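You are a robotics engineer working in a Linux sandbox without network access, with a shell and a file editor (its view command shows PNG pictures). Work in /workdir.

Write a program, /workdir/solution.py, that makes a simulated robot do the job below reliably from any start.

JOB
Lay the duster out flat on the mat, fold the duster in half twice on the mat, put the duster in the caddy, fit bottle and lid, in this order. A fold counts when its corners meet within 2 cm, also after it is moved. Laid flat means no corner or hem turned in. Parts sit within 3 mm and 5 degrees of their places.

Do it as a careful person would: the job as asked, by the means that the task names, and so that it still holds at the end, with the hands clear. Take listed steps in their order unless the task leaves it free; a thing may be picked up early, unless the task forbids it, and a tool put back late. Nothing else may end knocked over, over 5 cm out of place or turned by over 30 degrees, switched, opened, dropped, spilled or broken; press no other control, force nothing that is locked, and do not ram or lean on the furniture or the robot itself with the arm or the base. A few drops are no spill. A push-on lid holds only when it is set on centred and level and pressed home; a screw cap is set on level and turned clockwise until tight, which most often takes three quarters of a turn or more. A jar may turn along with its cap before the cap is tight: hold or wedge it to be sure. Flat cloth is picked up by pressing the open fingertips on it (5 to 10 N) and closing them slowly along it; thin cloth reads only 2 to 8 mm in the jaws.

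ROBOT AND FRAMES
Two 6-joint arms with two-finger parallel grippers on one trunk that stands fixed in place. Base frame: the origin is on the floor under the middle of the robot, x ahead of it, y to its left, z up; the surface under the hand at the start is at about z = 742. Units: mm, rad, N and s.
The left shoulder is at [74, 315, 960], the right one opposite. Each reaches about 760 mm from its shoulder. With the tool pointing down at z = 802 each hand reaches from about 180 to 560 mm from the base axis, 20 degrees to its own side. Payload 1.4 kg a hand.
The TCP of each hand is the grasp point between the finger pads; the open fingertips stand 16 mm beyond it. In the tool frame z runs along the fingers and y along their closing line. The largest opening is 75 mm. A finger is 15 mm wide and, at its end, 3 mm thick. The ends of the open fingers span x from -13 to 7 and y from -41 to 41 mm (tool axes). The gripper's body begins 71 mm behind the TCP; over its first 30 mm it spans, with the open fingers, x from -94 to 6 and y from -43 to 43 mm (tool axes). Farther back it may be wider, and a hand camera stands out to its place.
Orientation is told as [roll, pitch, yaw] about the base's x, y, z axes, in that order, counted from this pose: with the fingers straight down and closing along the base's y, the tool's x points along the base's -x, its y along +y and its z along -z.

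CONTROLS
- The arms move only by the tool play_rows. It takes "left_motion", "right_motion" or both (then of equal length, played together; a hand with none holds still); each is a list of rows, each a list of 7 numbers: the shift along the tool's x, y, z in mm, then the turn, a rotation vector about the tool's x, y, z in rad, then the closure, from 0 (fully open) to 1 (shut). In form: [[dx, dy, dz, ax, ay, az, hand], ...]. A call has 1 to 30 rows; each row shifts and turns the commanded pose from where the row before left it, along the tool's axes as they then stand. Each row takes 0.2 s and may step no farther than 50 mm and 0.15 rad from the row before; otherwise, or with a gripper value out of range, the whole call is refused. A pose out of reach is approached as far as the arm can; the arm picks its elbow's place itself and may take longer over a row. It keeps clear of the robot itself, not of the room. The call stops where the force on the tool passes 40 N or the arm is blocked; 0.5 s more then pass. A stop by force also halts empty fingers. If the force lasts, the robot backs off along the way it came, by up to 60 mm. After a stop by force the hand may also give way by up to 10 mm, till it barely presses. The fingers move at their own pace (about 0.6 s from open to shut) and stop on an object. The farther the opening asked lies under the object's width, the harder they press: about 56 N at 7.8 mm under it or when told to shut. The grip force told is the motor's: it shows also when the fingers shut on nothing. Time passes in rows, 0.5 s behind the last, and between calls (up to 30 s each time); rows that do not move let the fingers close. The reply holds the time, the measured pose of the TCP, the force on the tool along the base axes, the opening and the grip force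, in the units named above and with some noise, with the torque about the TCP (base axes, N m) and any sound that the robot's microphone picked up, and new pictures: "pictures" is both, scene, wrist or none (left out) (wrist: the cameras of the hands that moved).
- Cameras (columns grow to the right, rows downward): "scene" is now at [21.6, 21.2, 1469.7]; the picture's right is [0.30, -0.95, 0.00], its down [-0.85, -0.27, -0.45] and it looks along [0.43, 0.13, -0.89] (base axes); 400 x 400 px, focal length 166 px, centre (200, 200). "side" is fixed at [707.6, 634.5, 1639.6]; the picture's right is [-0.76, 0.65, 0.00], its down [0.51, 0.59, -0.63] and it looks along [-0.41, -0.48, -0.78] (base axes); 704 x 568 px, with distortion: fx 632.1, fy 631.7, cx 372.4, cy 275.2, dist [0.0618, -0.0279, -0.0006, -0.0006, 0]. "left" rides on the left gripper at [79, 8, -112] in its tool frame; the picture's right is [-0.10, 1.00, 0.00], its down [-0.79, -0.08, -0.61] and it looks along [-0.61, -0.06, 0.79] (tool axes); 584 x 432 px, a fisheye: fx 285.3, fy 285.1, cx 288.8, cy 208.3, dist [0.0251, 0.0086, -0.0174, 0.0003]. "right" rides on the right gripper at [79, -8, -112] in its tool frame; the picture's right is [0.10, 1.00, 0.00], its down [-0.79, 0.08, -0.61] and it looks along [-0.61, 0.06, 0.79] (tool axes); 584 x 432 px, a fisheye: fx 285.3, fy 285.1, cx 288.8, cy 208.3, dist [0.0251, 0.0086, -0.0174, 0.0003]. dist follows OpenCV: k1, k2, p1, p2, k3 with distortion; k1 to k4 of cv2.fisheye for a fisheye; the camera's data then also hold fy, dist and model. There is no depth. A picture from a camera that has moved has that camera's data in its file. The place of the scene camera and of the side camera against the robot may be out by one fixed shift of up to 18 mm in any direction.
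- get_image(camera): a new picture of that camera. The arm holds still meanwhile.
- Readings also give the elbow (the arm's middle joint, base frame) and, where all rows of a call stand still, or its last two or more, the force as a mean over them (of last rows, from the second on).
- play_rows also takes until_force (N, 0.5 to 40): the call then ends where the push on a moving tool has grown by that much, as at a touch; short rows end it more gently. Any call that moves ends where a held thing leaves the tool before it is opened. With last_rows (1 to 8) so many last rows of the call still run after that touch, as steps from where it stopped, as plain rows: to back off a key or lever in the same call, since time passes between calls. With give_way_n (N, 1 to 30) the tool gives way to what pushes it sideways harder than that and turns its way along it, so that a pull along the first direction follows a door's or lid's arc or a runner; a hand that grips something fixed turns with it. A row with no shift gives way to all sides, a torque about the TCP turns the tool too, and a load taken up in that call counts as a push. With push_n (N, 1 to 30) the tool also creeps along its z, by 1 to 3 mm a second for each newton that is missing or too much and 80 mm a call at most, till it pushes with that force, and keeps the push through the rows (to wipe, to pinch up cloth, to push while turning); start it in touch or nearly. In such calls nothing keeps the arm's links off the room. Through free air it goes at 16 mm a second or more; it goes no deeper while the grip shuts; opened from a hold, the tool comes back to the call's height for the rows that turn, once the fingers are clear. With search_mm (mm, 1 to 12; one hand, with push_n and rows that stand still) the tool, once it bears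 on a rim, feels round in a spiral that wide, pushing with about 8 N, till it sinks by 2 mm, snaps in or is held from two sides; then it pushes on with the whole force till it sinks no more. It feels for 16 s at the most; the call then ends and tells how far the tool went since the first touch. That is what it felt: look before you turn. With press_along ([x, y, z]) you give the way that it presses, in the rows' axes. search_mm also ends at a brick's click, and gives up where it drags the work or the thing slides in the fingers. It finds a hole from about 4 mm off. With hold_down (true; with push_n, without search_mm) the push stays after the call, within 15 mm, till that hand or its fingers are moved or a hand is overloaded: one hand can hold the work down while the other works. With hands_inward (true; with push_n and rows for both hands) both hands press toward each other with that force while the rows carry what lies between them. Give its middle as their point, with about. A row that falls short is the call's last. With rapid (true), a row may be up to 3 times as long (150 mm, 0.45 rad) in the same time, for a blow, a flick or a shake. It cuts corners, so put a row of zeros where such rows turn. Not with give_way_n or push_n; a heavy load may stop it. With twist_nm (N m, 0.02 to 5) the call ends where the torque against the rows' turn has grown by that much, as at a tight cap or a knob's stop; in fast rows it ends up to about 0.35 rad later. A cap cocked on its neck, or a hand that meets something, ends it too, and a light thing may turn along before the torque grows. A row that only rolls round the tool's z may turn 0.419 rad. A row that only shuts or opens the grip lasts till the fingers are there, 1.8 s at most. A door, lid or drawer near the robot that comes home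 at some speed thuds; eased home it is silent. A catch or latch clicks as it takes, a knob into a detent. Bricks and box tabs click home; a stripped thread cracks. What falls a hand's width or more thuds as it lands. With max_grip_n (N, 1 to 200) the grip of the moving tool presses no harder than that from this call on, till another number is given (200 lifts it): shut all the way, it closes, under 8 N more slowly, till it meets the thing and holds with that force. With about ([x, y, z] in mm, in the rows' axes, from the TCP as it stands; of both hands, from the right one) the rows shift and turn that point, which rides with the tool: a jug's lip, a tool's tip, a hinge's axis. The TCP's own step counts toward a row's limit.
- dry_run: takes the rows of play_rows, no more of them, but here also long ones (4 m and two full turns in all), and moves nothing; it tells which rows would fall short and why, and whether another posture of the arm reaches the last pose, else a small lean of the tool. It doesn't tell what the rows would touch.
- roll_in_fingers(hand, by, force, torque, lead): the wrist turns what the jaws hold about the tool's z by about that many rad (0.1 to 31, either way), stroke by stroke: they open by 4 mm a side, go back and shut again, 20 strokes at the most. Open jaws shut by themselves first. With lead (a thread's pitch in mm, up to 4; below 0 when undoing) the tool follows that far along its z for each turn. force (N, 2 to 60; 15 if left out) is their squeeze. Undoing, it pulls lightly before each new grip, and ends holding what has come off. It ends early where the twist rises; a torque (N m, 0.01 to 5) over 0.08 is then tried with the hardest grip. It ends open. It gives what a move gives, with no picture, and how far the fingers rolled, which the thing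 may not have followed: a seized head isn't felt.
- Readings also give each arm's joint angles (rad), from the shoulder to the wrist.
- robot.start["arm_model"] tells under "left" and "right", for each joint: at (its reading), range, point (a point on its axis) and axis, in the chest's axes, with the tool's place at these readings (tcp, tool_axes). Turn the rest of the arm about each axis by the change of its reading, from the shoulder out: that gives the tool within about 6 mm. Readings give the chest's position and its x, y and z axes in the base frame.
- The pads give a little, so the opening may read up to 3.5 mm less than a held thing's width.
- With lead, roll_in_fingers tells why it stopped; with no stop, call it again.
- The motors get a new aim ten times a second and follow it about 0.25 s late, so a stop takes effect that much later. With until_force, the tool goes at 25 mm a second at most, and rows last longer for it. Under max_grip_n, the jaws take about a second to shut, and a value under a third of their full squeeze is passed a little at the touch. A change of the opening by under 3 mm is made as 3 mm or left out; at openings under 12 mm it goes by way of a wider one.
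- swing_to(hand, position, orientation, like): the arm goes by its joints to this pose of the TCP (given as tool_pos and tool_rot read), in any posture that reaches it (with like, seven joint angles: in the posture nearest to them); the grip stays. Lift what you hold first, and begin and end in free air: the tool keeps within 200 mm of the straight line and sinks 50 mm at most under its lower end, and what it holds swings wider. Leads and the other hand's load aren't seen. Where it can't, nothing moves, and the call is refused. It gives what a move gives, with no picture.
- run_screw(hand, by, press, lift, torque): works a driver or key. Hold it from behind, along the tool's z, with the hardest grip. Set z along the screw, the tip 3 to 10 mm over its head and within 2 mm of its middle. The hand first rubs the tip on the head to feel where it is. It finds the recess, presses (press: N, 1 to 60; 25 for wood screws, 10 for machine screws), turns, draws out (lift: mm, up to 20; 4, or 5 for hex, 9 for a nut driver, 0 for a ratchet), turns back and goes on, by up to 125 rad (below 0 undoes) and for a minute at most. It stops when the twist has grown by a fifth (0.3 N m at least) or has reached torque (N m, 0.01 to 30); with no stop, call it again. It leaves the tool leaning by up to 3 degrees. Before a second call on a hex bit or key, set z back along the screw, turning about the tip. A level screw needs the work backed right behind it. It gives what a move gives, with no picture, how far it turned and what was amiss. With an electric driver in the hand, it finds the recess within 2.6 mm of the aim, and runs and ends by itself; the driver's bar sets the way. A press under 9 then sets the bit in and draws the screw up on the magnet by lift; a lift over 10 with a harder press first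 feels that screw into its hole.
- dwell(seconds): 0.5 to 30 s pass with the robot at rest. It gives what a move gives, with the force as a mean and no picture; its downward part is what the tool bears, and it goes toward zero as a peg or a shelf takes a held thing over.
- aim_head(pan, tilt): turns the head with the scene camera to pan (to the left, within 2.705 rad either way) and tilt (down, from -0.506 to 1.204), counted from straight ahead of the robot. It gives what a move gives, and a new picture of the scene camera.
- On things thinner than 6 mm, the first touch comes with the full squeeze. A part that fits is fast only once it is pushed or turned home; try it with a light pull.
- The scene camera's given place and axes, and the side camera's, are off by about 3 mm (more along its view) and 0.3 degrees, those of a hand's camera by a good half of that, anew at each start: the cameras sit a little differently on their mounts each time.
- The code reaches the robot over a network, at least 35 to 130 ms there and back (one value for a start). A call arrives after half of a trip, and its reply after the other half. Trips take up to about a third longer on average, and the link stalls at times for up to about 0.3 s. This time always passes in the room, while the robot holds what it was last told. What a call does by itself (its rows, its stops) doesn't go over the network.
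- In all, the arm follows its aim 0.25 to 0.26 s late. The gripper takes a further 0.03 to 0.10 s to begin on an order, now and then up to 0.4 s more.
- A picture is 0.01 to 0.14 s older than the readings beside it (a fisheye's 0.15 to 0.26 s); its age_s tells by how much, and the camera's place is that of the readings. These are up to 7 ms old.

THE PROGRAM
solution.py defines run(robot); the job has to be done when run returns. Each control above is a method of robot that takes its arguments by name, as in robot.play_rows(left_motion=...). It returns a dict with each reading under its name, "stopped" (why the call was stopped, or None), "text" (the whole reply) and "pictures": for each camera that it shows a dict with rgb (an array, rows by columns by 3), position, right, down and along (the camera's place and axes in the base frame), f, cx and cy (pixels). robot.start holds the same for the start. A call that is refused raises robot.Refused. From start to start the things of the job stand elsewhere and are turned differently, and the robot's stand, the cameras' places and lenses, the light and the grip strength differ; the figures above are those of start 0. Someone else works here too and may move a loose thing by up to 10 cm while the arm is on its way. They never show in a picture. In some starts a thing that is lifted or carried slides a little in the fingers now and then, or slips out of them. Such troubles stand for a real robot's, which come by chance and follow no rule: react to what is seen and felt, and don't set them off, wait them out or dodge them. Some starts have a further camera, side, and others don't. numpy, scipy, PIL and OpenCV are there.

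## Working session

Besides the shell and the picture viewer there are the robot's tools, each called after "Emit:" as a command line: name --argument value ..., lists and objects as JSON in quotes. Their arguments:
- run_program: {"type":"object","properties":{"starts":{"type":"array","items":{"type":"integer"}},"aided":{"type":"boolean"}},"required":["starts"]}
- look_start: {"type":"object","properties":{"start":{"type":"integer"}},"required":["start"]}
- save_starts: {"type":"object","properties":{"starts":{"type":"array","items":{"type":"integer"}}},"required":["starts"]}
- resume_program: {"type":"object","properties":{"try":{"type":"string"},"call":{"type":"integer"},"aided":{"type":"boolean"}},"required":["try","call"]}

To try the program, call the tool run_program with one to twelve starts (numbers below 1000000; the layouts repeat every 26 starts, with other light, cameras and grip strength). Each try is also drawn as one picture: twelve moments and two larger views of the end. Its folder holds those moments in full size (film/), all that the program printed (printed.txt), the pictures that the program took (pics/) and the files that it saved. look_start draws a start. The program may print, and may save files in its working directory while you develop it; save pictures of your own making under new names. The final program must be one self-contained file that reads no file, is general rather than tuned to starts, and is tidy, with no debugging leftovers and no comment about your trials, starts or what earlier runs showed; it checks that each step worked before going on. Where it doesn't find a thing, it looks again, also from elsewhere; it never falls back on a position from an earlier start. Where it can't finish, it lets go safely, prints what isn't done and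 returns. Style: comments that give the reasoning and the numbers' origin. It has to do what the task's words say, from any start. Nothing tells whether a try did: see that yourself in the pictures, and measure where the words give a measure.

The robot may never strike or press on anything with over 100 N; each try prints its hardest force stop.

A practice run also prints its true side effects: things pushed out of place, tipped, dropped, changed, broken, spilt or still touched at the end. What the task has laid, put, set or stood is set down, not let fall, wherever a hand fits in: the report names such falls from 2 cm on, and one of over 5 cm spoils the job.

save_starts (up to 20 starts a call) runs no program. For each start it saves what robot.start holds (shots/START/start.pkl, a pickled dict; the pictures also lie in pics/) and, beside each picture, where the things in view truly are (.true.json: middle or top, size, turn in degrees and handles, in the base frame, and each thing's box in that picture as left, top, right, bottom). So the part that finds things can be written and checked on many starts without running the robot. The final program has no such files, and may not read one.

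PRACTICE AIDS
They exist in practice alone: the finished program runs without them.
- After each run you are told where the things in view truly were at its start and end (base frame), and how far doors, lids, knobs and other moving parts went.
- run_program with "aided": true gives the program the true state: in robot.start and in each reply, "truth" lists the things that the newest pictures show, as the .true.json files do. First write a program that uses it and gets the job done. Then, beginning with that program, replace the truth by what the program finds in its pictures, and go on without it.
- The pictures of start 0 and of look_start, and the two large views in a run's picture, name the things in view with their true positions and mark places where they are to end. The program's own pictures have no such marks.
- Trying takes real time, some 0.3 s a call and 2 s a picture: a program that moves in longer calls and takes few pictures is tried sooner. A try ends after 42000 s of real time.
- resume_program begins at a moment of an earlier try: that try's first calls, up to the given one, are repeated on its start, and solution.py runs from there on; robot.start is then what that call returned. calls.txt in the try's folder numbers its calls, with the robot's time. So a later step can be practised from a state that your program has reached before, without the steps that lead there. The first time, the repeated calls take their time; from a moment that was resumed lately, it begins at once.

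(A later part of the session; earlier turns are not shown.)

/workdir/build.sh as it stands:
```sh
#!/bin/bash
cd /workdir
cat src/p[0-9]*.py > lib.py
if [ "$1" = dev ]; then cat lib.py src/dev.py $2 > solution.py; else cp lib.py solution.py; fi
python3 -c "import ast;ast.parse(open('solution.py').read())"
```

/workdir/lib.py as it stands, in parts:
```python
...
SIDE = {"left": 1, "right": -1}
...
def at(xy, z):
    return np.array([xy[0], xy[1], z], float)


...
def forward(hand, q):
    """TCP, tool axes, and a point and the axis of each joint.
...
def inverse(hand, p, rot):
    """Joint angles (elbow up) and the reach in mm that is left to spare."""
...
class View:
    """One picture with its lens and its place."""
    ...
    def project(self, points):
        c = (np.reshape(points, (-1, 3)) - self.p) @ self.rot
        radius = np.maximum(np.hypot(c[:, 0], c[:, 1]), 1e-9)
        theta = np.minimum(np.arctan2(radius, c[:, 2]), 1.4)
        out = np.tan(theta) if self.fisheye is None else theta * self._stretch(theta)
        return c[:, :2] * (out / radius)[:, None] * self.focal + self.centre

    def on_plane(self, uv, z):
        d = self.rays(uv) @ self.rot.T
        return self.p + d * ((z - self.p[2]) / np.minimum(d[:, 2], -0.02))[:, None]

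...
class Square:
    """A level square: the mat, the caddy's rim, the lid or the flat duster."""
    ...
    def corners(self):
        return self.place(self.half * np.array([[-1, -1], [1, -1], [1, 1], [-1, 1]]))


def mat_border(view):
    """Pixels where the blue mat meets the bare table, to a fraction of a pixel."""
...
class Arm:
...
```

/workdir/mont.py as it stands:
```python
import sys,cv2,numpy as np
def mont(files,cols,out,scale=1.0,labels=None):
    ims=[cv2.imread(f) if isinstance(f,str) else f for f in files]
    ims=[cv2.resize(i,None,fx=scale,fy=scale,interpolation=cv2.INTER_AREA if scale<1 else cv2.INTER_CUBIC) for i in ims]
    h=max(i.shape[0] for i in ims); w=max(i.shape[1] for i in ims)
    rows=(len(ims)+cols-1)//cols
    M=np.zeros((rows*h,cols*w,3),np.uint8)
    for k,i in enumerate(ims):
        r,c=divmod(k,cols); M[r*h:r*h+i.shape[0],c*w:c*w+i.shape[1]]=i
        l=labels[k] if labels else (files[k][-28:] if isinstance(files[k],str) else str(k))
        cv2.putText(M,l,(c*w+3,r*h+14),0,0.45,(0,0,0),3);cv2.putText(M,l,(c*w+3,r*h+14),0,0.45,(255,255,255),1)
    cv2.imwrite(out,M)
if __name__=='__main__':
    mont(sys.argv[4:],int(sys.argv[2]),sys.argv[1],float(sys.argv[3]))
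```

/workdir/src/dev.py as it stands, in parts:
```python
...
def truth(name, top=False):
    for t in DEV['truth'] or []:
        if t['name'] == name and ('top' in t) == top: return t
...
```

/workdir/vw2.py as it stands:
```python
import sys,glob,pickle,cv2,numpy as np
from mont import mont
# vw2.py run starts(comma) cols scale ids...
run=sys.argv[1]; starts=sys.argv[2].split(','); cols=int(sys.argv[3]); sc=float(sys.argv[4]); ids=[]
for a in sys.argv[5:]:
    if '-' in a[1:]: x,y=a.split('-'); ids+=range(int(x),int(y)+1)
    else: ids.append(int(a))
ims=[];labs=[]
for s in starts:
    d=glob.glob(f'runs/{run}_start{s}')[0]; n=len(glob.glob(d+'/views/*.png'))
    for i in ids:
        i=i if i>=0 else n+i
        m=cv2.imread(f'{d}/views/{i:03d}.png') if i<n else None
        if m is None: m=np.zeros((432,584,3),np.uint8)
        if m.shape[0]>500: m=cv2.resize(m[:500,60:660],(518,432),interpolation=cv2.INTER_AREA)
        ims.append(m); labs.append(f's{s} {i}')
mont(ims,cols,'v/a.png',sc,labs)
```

View /workdir/v/a.png

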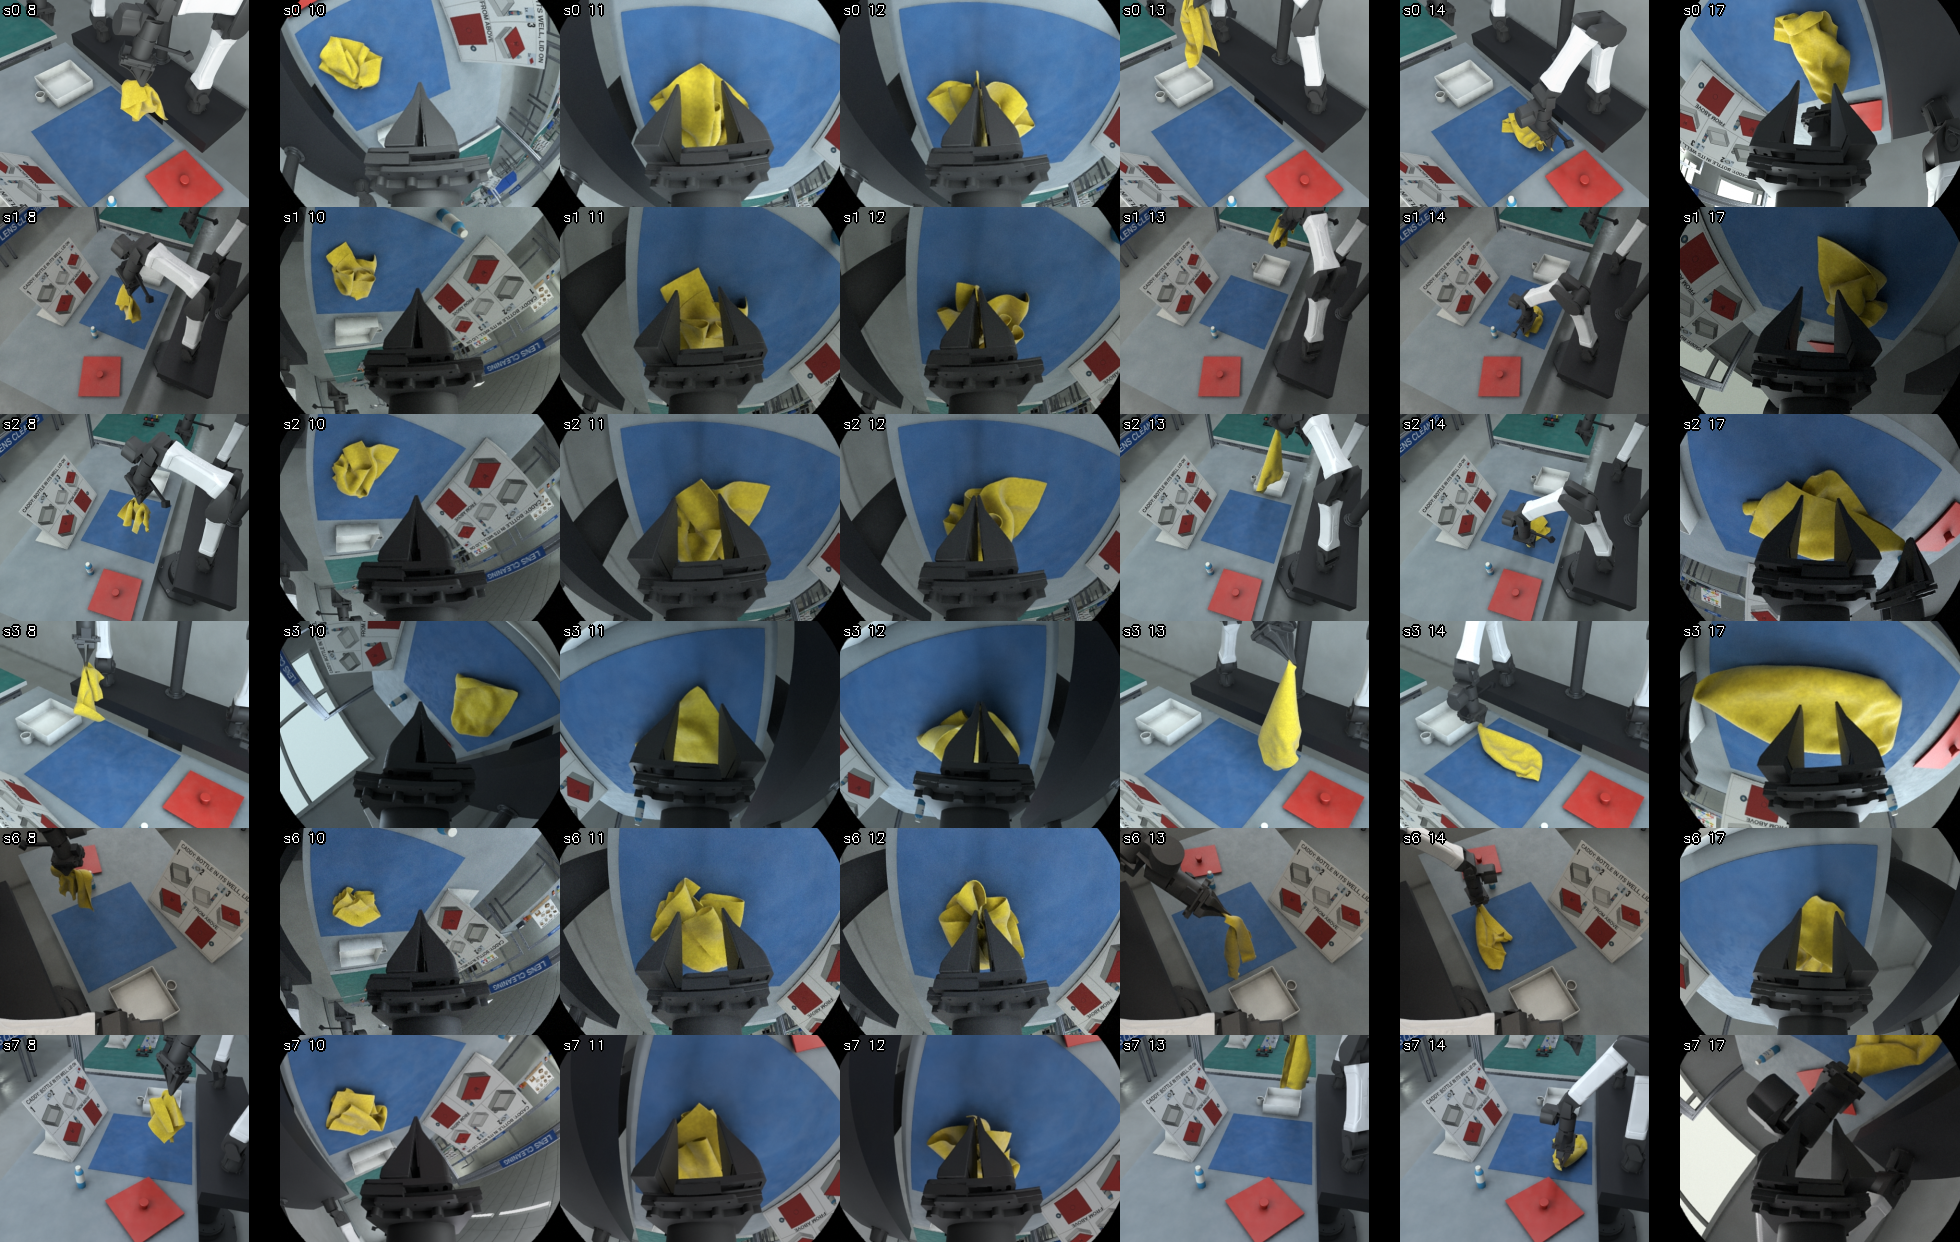

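```bash
cd /workdir && cat > ld.py <<'E'
import pickle,glob,cv2,numpy as np
from lib import *
from mont import mont
def load(run,s,i):
    d=glob.glob(f'runs/{run}_start{s}')[0]
    if i<0: i+=len(glob.glob(d+'/views/*.png'))
    im=cv2.imread(f'{d}/views/{i:03d}.png')
    if im is None: return None
    dd,label,tr,calls,mat=pickle.load(open(f'{d}/views/{i:03d}.pkl','rb'))
    v=object.__new__(View); v.__dict__.update(dd); v.rgb=im[:,:,::-1].copy()
    v.smooth=cv2.GaussianBlur(v.rgb.astype(np.float32),(0,0),0.7); v.share=v.smooth/(v.smooth.sum(2,keepdims=True)+20)
    v.label=label; v.mat=Square(mat['centre'],mat['yaw'],mat['half']) if mat else None; v.truth={}
    for t in tr or []: v.truth[t['name']+('T' if 'top' in t else '')]=t
    if 'matT' in v.truth and mat:
        v.off=at(v.mat.centre-np.array(v.truth['matT']['top'][:2]),0); v.C=np.array(v.truth['duster']['own_corners'])+v.off
    return v
def ortho(v,c,half=200,res=1.0,z=744):
    g=np.arange(half,-half,-res); X,Y=np.meshgrid(c[0]+g,c[1]+g,indexing='ij')
    uv=v.project(np.c_[X.ravel(),Y.ravel(),np.full(X.size,z)]).reshape(*X.shape,2).astype(np.float32)
    return cv2.remap(v.rgb[:,:,::-1].copy(),uv[...,0],uv[...,1],cv2.INTER_CUBIC), lambda p:(int(round((c[1]+half-p[1])/res)),int(round((c[0]+half-p[0])/res)))
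def shown(v,half=200,res=1.0,c=None):
    im,px=ortho(v,np.array(v.truth['duster']['centre'])[:2]+v.off[:2] if c is None else c,half,res)
    im=cv2.convertScaleAbs(im,alpha=min(2.5,200/np.percentile(im[...,2],97)))
    if hasattr(v,'C'):
      for k,p in enumerate(v.C):
        q=v.on_plane(v.project(p),744)[0]; cv2.circle(im,px(q),int(7/res),(0,0,255) if p[2]<752 else (255,0,255),1)
    return im,px
E
./build.sh; cat > t10.py <<'E'
from ld import *
ims=[];labs=[]
for s in range(12):
    v=load('008',s,0); ims.append(shown(v,150,1.0)[0]); labs.append(f's{s} start')
for s in (0,1,2,3,4,6,7,8,9,10,11):
    v=load('008',s,9); ims.append(shown(v,150,1.0)[0]); labs.append(f's{s} laid')
mont(ims,6,'v/a.png',1.0,labs)
E
python3 t10.py
```

```text
(no output)
```

View /workdir/v/a.png

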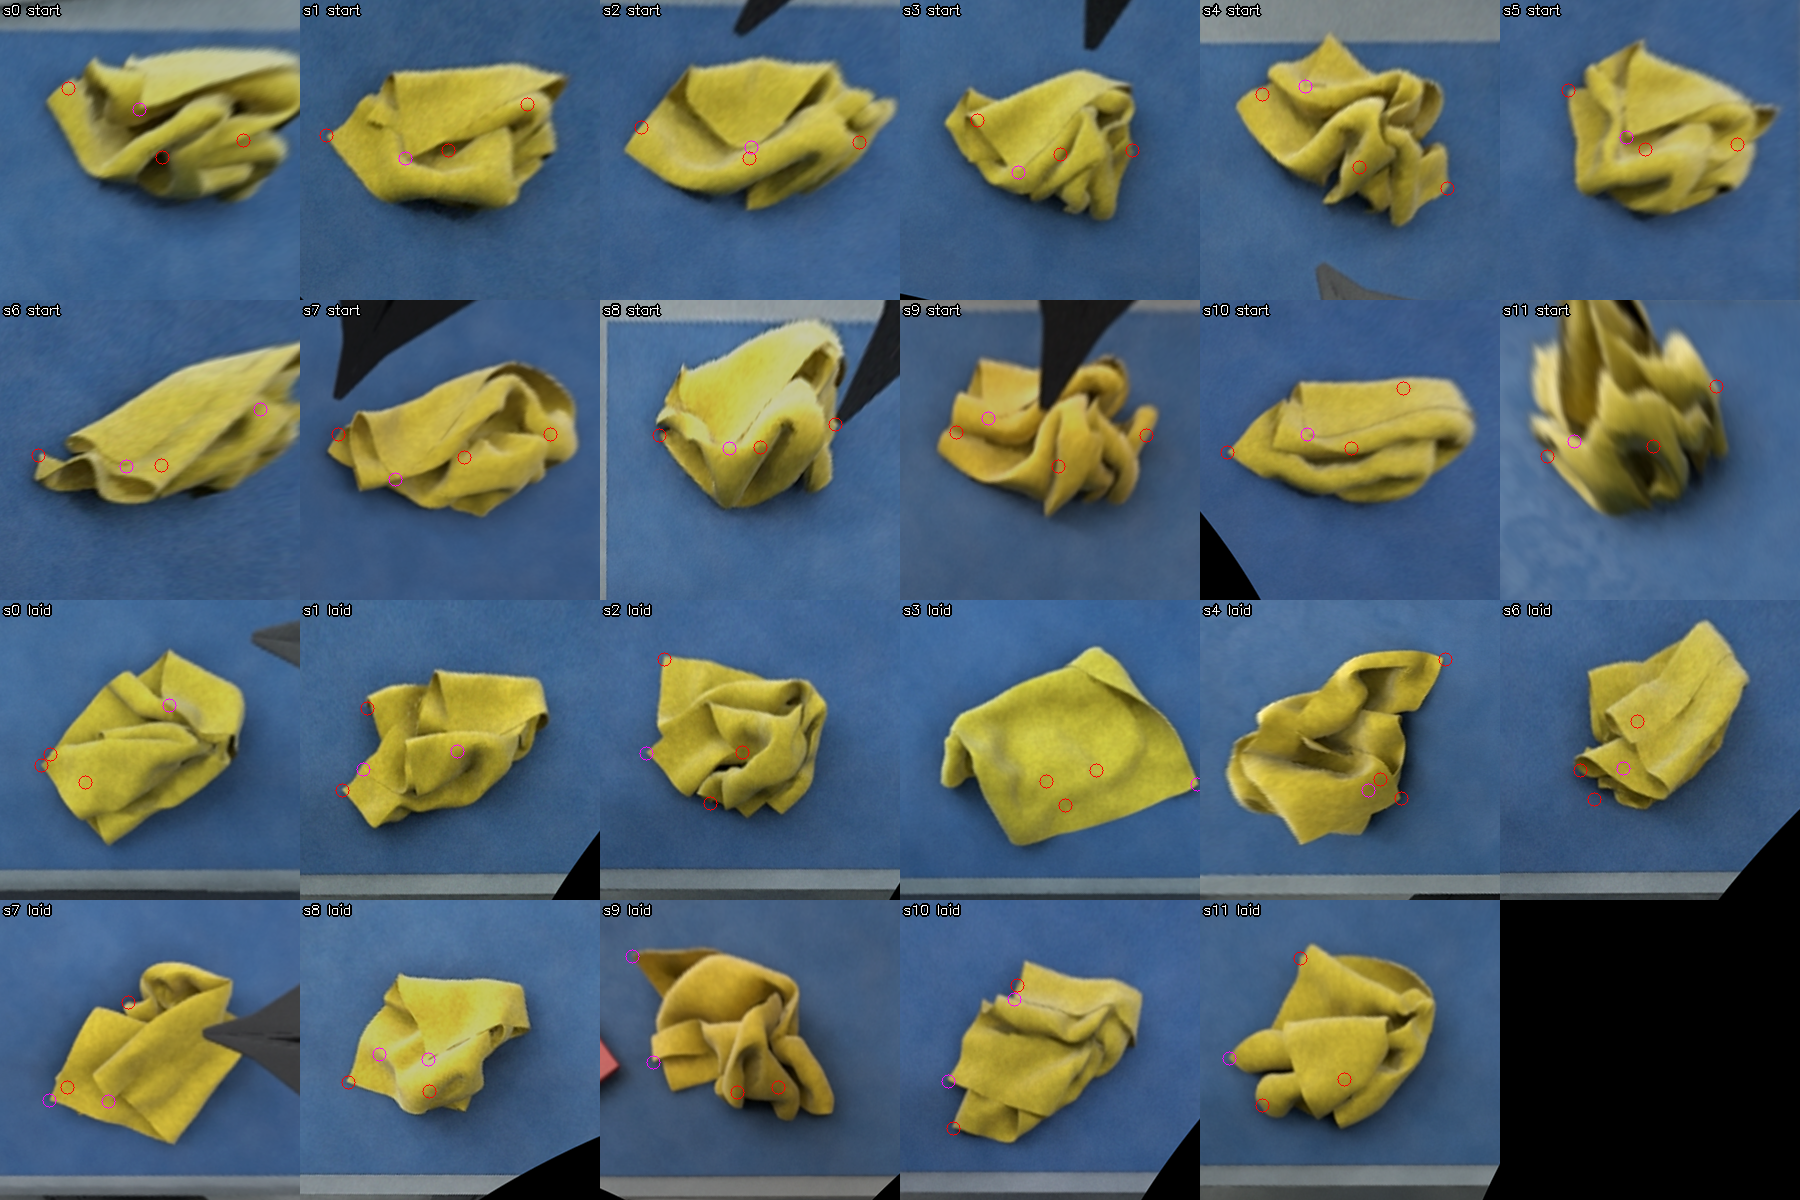

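```bash
cd /workdir && cat > t10.py <<'E'
from ld import *
ims=[];labs=[]
for s in (0,1,2,3,4,6,7,8,10,11):
    v=load('008',s,15); ims.append(shown(v,225,1.5)[0]); labs.append(f's{s} held')
    v=load('008',s,16); ims.append(shown(v,225,1.5)[0]); labs.append(f's{s} held')
for s in (2,3,4,6,10,11):
    v=load('008',s,22); ims.append(shown(v,225,1.5)[0]); labs.append(f's{s} end')
for s in (10,11,9,8):
    v=load('008',s,12); ims.append(v.rgb[60:260,190:390,::-1].repeat(3,0).repeat(3,1)[::2,::2]); labs.append(f's{s} grip')
mont(ims,6,'v/a.png',1.0,labs)
E
python3 t10.py
```

```text
(no output)
```

View /workdir/v/a.png

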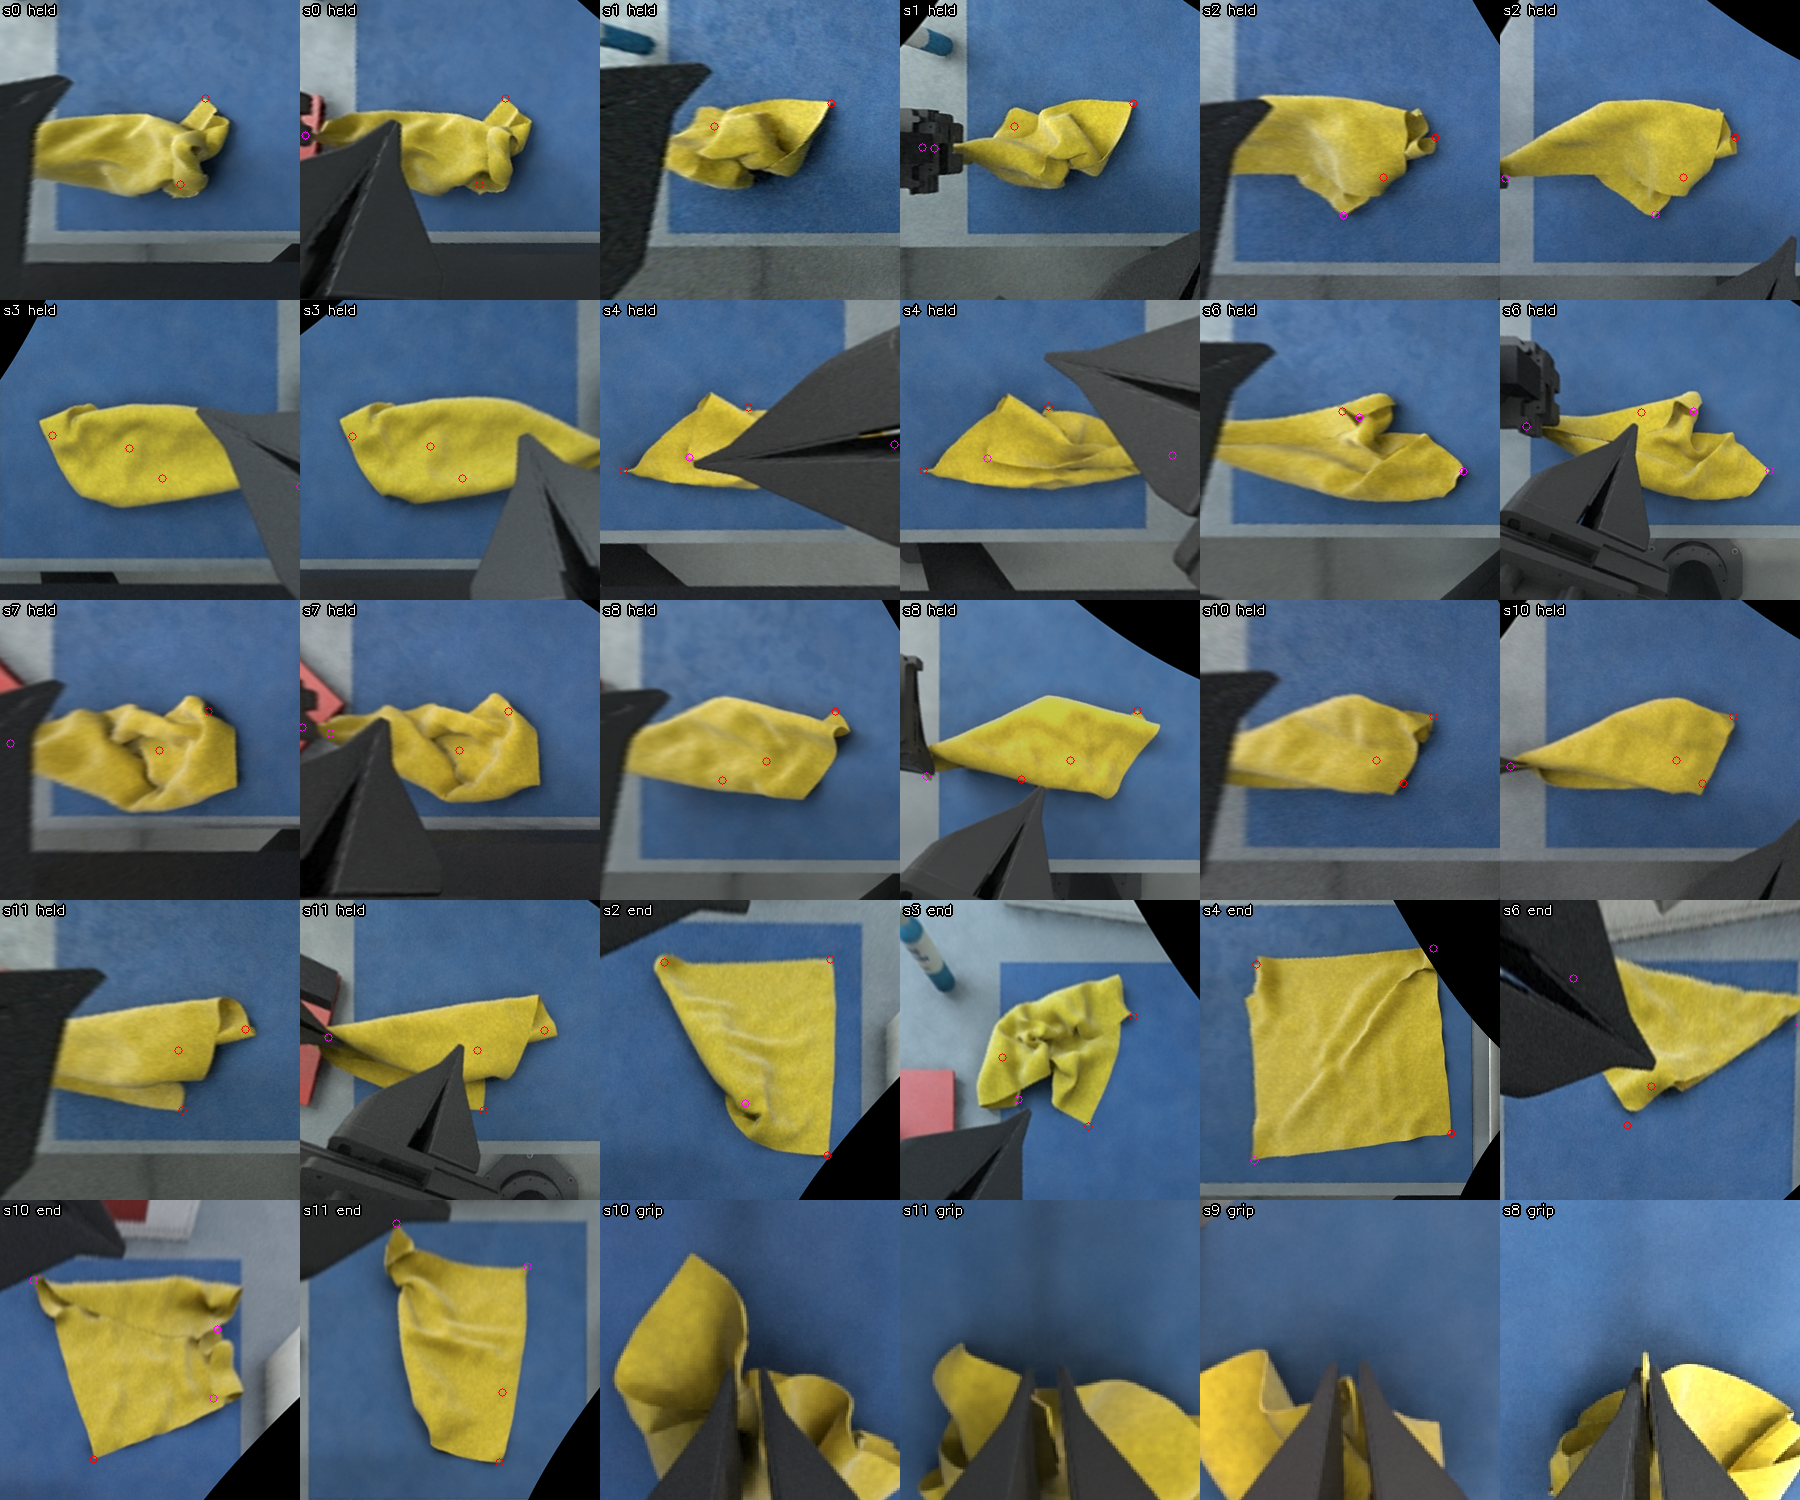

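```bash
cd /workdir
cat > t10.py <<'E'
from ld import *
ims=[];labs=[]
for i in range(0,6):
    v=load('008',5,i); im=v.rgb[:,:,::-1].copy()
    for u in mat_border(v): cv2.circle(im,tuple(int(x) for x in u),1,(0,0,255),-1)
    c=v.mat.corners(); P=np.vstack([np.linspace(at(c[k],742),at(c[(k+1)%4],742),40) for k in range(4)])
    for u in v.project(P): cv2.circle(im,tuple(int(x) for x in u),1,(0,255,0),-1)
    ims.append(im); labs.append(str(i)); print(v.off,v.mat.yaw)
mont(ims,3,'v/a.png',0.9,labs)
E
python3 t10.py; for s in 0 1 2 3 4 5 6 7 8 9 10 11; do grep -E "view (0|1|2|3|4|5) " runs/008_start$s/dev.txt | sed 's/\[\[.*//' | cut -d' ' -f6- | tr '\n' '|' | tr -s ' '; echo; done
```

```text
[-17.43576607 -10.46688386   0.        ] 1.949888545722146e-05
[-17.43576607 -10.46688386   0.        ] 1.949888545722146e-05
[-17.43576607 -10.46688386   0.        ] 1.949888545722146e-05
[-17.43576607 -10.46688386   0.        ] 1.949888545722146e-05
[-17.43576607 -10.46688386   0.        ] 1.949888545722146e-05
[-17.43576607 -10.46688386   0.        ] 1.949888545722146e-05
left 340 [ 5.2 -9.4 -2.3 2.5 -1.9 -3.9] |left 284 [ 0.2 0.8 1.4 -0.1 0.1 0. ] |left 305 [ 3.3 -0.3 -0.3 0.1 -0.2 -0. ] |right 413 [-1. -1.1 -1.3 0.9 -0.2 -1.1] |right 362 [-0.6 -2. -0.8 0. -0.2 0.1] |right 275 [ 0.5 -0.1 -1.3 0.1 0. 0.1] |
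left 270 [-11.4 -5.8 -1.1 -0.9 1.5 2.2] |left 286 [ 1.3 -4.3 -1.4 0.7 0.2 -0.1] |left 313 [ 0.1 0. -0.1 0.1 0. 0.1] |right 348 [ 1. -5.9 -9.2 -2. 0.4 2.8] |right 338 [-0.9 -2.2 0.2 -0.3 0.1 0.4] |right 265 [ 0.8 -1.1 -0.9 0.1 -0.2 0.1] |
left 278 [-15.9 -5.2 -9.8 -0.8 4.4 3.2] |left 270 [-1.2 -0.5 -1.6 -0.2 0.1 -0. ] |left 272 [ 3.1 -0.2 -0.9 -0. 0.2 -0. ] |right 349 [-16.3 1.4 0.7 -1.1 -1.3 -0.9] |right 353 [-4.3 0.1 -1.7 0.1 -0.3 0.2] |right 352 [-0.8 -2.1 -1.3 -0.1 -0.1 -0. ] |
left 286 [ 8. 12.3 -7.2 3.9 1.1 0.4] |left 299 [ 0.6 0.5 -0.7 -0.3 -0. -0.1] |left 292 [-0.2 -3.8 -1.4 -0.1 0.3 -0.1] |right 284 [ 0.4 -0.9 -3.4 1.5 -0.3 -3.4] |right 337 [3.3 0.5 2.9 0.6 0.2 0.2] |right 271 [ 0.2 -0.5 0.1 0. 0. 0.1] |
left 292 [ 3.7 25.4 -0.5 3. -0.6 1.6] |left 380 [-1.3 -4. -0.8 -0.3 0.4 0.1] |left 248 [ 0.2 -0.4 -0.6 0. -0. -0.1] |right 335 [ -2.2 12.2 -10.3 -1.6 2.7 -0.2] |right 192 [-2.2 0.3 -0.6 0. -0. 0.1] |right 274 [-3.2 2.5 2.5 0.6 -0.3 0.1] |
left 260 [-23. -4.4 0.2 1.7 -1.7 -0. ] |left 239 [-4.6 -9.8 -4.1 -0.5 -0.3 -0.1] |left 323 [ 0.3 0.4 0.2 -0.2 0. -0. ] |right 264 [-27.7 -53.9 -11.4 0.9 6.5 -2.7] |right 258 [-4.6 24.3 -5.2 1.3 -0.3 -0.2] |right 0 [0. 0. 0. 0. 0. 0.] |
left 333 [-10.3 11.7 8.2 1.5 -4.2 -0.6] |left 410 [ 0.1 -3.3 -2.6 -0.5 -0.2 0.2] |left 284 [ 1.3 -1.8 1.3 -0. -0.3 0. ] |right 330 [-10.2 9.5 8. 1.2 -2.2 -0.7] |right 234 [-2.6 1. -0.1 -0.1 -0.2 -0.1] |right 330 [ 0.7 -1.1 -1.6 -0.2 0.2 0.1] |
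left 278 [-22.6 16.4 1. 2.1 -1.7 2.1] |left 305 [-6.6 -4. -1. -0.3 0.3 -0.2] |left 323 [-1.6 0.4 -2.3 0.2 0.1 -0.1] |right 335 [-21.8 16.3 8.6 -1.5 -4.1 0.5] |right 299 [-2.8 -6.9 0.2 0.5 -0.3 0.4] |right 316 [ 2.8 1.5 1.6 -0.3 0.4 -0. ] |
left 270 [-12.9 -1.3 -4.5 2.1 0.4 -1.1] |left 337 [ 1.4 -3.6 2.8 -0.4 -0. -0.2] |left 339 [ 0.1 -0.5 -1.3 0.2 0.1 -0.1] |right 327 [ -6. -3.1 -13.7 -2.8 1.3 0.6] |right 288 [-3. -3.5 -1.4 -0.3 -0. 0.1] |right 271 [-0.7 -0.3 -0.9 0.1 -0. 0.1] |
left 254 [-18.3 -0.7 -0.6 0.7 0.5 -3. ] |left 201 [ 0.4 -2.4 0.3 -0. 0.1 -0.1] |left 263 [ 0.8 -0.4 -0.6 0.1 -0.2 -0.1] |right 320 [-20. 1.6 2.9 0.7 0. -2.4] |right 330 [ 0.1 -1.7 0.7 -0. -0.5 0. ] |right 238 [ 0.7 0.1 -0.2 0.1 -0.1 0. ] |
left 268 [-18. -8. 4.2 -1.5 -2.6 0.7] |left 414 [-1.3 -3.5 0.4 0.2 0.2 -0. ] |left 285 [ 0.7 -2.8 -1.2 0.3 0.1 -0. ] |right 343 [-15.8 -12.2 1.6 -0.6 -1.6 0.1] |right 338 [-2.7 -1.4 -1.1 -0.2 -0.5 0.2] |right 291 [ 1.9 -0.2 1.2 0. -0.1 -0. ] |
left 316 [-9.2 11.7 -0.6 -1.1 -0.8 0.2] |left 411 [-2.7 -0.4 1.9 -0.2 0. 0.2] |left 379 [ 0.6 1.6 -0.8 -0.1 0.1 0.1] |right 333 [-4.7 17.9 -2.2 -1. 0.3 -1.8] |right 293 [-1. 1.2 1.4 0.3 -0. 0.5] |right 265 [-2. -2.5 -1.8 -0.1 -0. 0.2] |
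```

View /workdir/v/a.png

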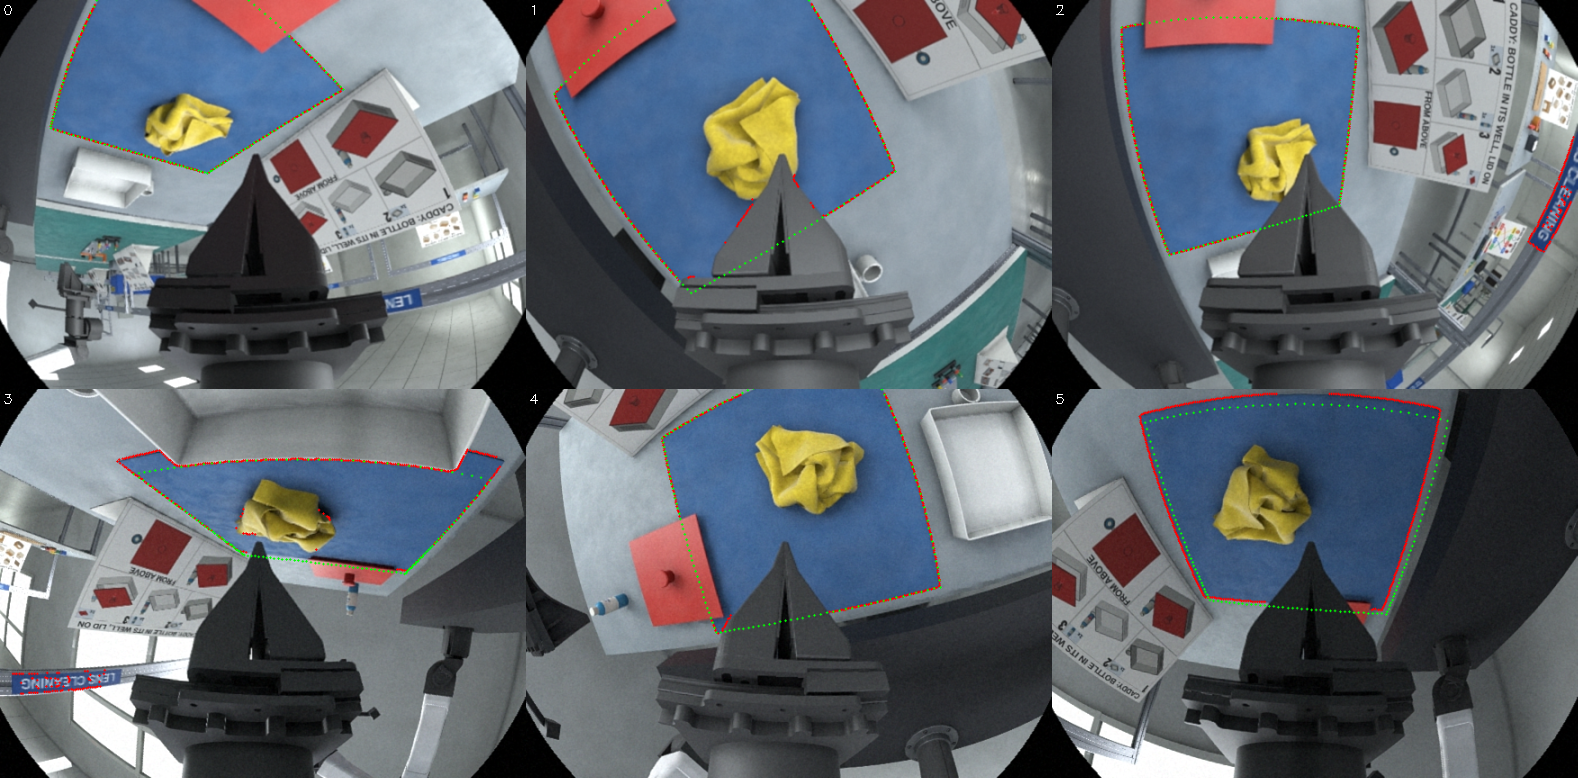

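```bash
cd /workdir && cat > t11.py <<'E'
from ld import *
import sys
HAND=np.array([(-3,0,5,12),(-10,0,-25,26),(-25,0,-55,42),(-44,0,-90,54),(-44,42,-105,26),(-44,-42,-105,26),(-44,0,-135,42),(-44,0,-170,45),(35,0,-125,24),(84,0,-118,28)],float)
ims=[];labs=[]
for s in (0,1,3,4,6,7):
    st=pickle.load(open(f'shots/{s}/start.pkl','rb')); pic=st['pictures']['side']; v=View(pic)
    K=np.array([[pic['f'],0,pic['cx']],[0,pic['fy'],pic['cy']],[0,0,1]])
    def proj(P): 
        c=(np.reshape(P,(-1,3))-v.p)@v.rot
        return cv2.projectPoints(c,np.zeros(3),np.zeros(3),K,np.array(pic['dist']))[0][:,0],c[:,2]
    for h in SIDE:
        a=Arm(h,st); p,rot,pts,ax=forward(h,a.q)
        S=[(p+rot@x[:3],x[3]) for x in HAND]+[(pts[2]+(pts[3]-pts[2])*t,45) for t in (0,.33,.66,1)]+[(pts[1]+(pts[2]-pts[1])*t,45) for t in (0,.5)]
        c,_=proj(p+rot@(-30,0,-120)); c=c[0]
        if not (0<c[0]<704 and 0<c[1]<568): continue
        M=np.array([[2,0,190-2*c[0]],[0,2,190-2*c[1]]]); im=cv2.warpAffine(v.rgb[:,:,::-1].copy(),M,(380,380),flags=cv2.INTER_CUBIC); im=cv2.convertScaleAbs(im,alpha=1.6)
        for P,r in S:
            u,z=proj(P); u=M@np.r_[u[0],1]; cv2.circle(im,(int(u[0]),int(u[1])),int(2*r*pic['f']/z[0]),(0,255,0),1)
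        ims.append(im); labs.append(f'{s} {h}')
mont(ims,5,'v/a.png',1.0,labs)
E
python3 t11.py
```

```text
(no output)
```

View /workdir/v/a.png

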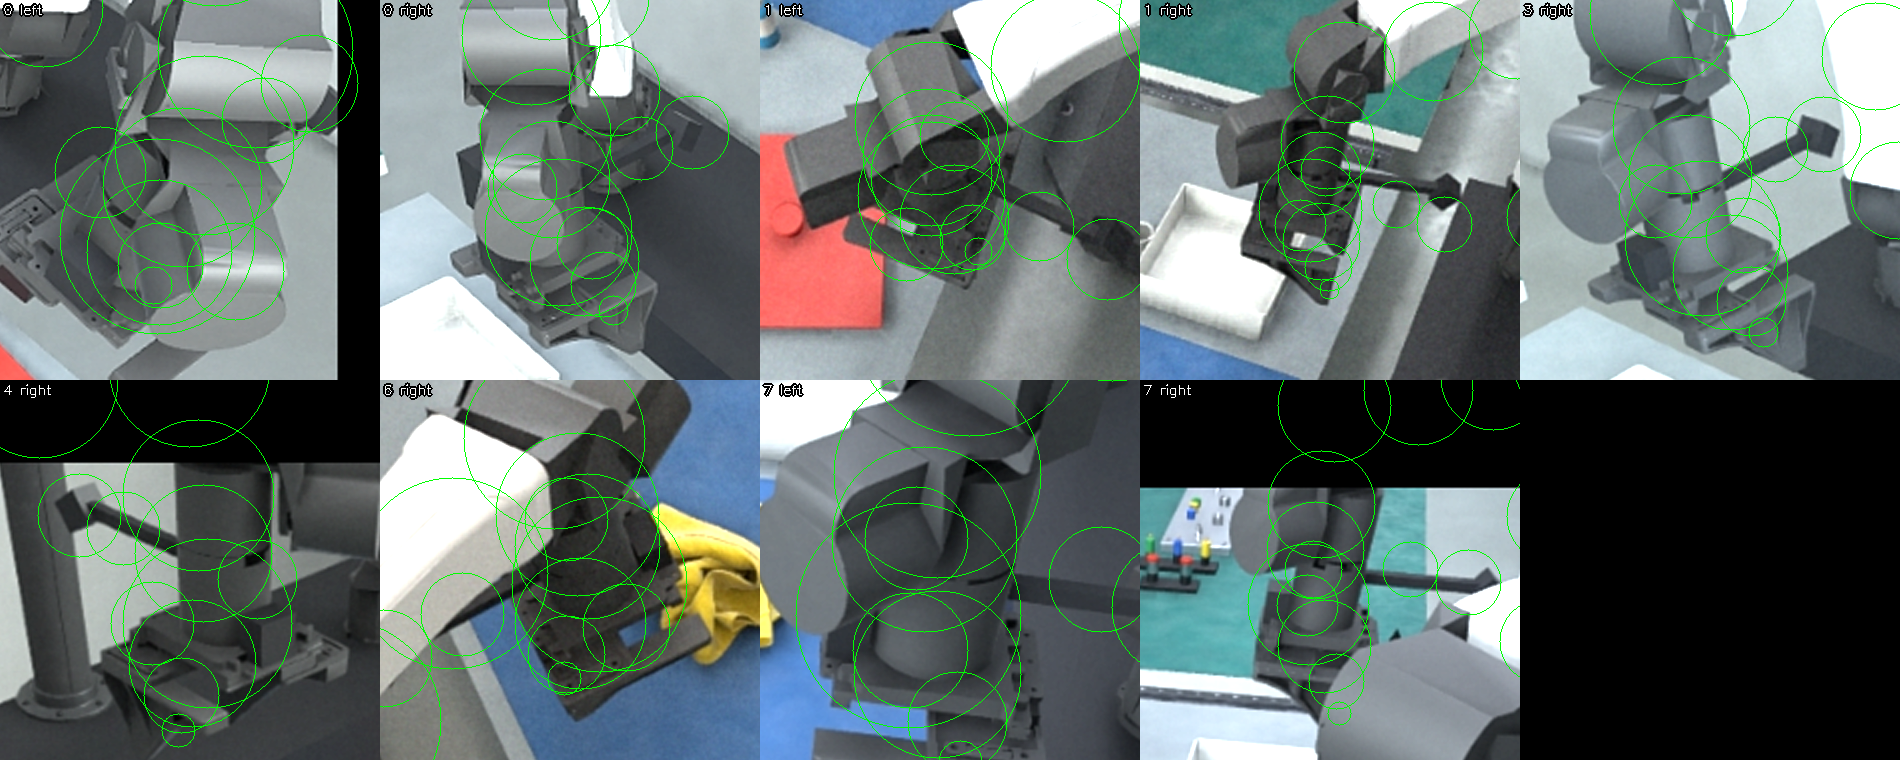

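```bash
cd /workdir && ls runs/008_start6 runs/008_start6/film | head -40; sed -n 66,75p runs/008_start6/calls.txt | cut -c1-250; sed -n 52,57p runs/008_start7/calls.txt | cut -c1-250;  sed -n 41,47p runs/008_start3/calls.txt | cut -c1-250; cat > t11.py <<'E'
from ld import *
ims=[];labs=[]
for s in (0,1,3,4):
    st=pickle.load(open(f'shots/{s}/start.pkl','rb')); pic=st['pictures']['side']; v=View(pic)
    K=np.array([[pic['f'],0,pic['cx']],[0,pic['fy'],pic['cy']],[0,0,1]])
    def proj(P): 
        c=(np.reshape(P,(-1,3))-v.p)@v.rot
        return cv2.projectPoints(c,np.zeros(3),np.zeros(3),K,np.array(pic['dist']))[0][:,0]
    im=cv2.convertScaleAbs(v.rgb[:,:,::-1].copy(),alpha=1.7)
    for x,z,col in ((120,893,(0,255,0)),(120,813,(0,0,255)),(-40,893,(255,255,0))):
        for u in proj(np.linspace((x,-400,z),(x,400,z),30)): cv2.circle(im,(int(u[0]),int(u[1])),1,col,-1)
    ims.append(im); labs.append(str(s))
mont(ims,4,'v/a.png',0.7,labs)
E
python3 t11.py
```

```text
runs/008_start6:
calls.txt
dev.txt
film
film.png
pics
printed.txt
solution.py
state_a.pkl
views

runs/008_start6/film:
00_0s.png
01_11s.png
02_25s.png
03_39s.png
04_51s.png
05_67s.png
06_79s.png
07_91s.png
08_106s.png
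09_123s.png
10_141s.png
11_150s.png
66 129.5 s play_rows
67 129.6 s get_image
68 130.9 s play_rows
69 132.9 s play_rows
70 135.7 s play_rows
71 140.6 s play_rows
72 141.4 s swing_to
73 141.5 s get_image
74 146.3 s play_rows
75 146.4 s get_image
52 94.4 s play_rows
53 94.4 s get_image
54 96.6 s play_rows
55 97.4 s swing_to
56 98.3 s play_rows
57 98.4 s get_image
41 78.8 s play_rows
42 80.1 s play_rows
43 81.6 s play_rows
44 83.0 s swing_to
45 84.6 s play_rows
46 84.8 s get_image
47 91.4 s play_rows
```

View /workdir/v/a.png

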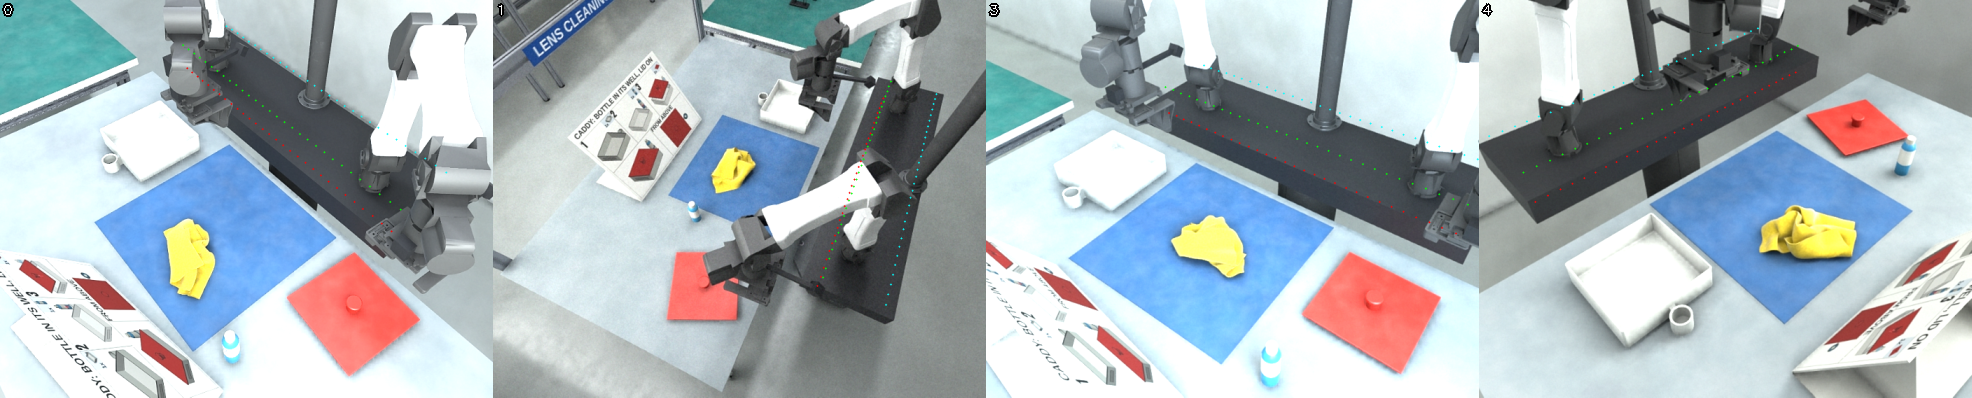

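```bash
cd /workdir && python3 mont.py v/a.png 3 0.8 runs/008_start6/film/09_123s.png runs/008_start6/film/10_141s.png runs/008_start7/film/10*.png; python3 - <<'E'
from ld import *
v=load('008',6,22); print(v.tool[0], np.round(inverse('left',*v.tool)[0],2))
for s in range(12):
    print(s,[np.round(inverse(v.hand,*v.tool)[0][3:],1).tolist() for v in [load('008',s,i) for i in (0,1,2,3,4,5)]])
E
```

```text
[321.86232858 105.21019525 989.02785204] [ 0.3  -0.32  2.36  0.41  1.13  1.38]
0 [[0.9, 0.8, -1.9], [1.3, 1.5, -0.2], [1.4, 1.4, 1.6], [1.1, 1.5, -0.6], [1.1, 2.2, -1.4], [1.3, 1.7, -1.4]]
1 [[1.0, 1.3, -0.6], [1.2, 1.9, 1.8], [1.1, 1.1, 1.4], [0.3, 1.0, -1.6], [1.3, 2.2, -1.5], [0.9, 1.5, -0.0]]
2 [[1.0, 1.3, -0.6], [0.9, 1.8, -1.7], [0.4, 1.1, -0.7], [0.2, 1.0, -1.5], [1.2, 2.2, -1.5], [0.7, 1.4, -0.7]]
3 [[1.4, 1.4, 0.5], [1.2, 1.8, -1.6], [0.8, 1.0, -1.7], [1.3, 2.2, -0.9], [0.4, 0.8, -1.9], [1.1, 1.7, -1.4]]
4 [[0.8, 2.4, -1.2], [0.9, 1.4, -0.9], [0.7, 1.4, -0.2], [0.3, 0.9, -1.7], [0.3, 0.9, -0.9], [1.3, 2.2, -1.1]]
5 [[1.2, 1.2, -1.0], [1.3, 2.0, -1.1], [1.3, 2.0, -0.7], [0.1, 1.1, -0.7], [1.1, 2.0, -1.4], [1.2, 1.5, -0.6]]
6 [[0.5, 0.9, -1.4], [1.2, 2.0, -0.8], [0.9, 1.6, 0.2], [0.1, 1.0, -1.5], [0.1, 1.1, -0.7], [1.2, 2.2, -1.5]]
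7 [[1.2, 1.5, -0.3], [1.3, 1.4, 1.6], [1.4, 1.0, 1.3], [0.2, 1.2, -1.5], [0.5, 1.2, -0.9], [1.1, 2.0, -1.4]]
8 [[0.7, 1.4, -0.1], [1.1, 0.9, 1.3], [0.9, 1.3, 1.7], [0.3, 1.0, -1.7], [1.4, 2.2, -1.1], [0.8, 1.5, -0.4]]
9 [[1.3, 1.5, -0.1], [0.2, 2.3, 1.8], [0.9, 1.7, 1.6], [0.2, 1.1, -1.4], [0.7, 1.4, -0.6], [1.0, 1.5, -0.0]]
10 [[0.9, 1.2, -0.7], [1.2, 1.6, 0.5], [1.2, 1.9, 1.8], [0.2, 1.0, -1.6], [1.2, 2.2, -1.5], [1.2, 1.3, -1.5]]
11 [[0.1, 2.3, 1.7], [1.2, 1.6, 0.5], [1.2, 1.8, -1.2], [0.2, 1.1, -1.5], [0.9, 1.6, -1.8], [0.9, 1.5, -0.0]]
```

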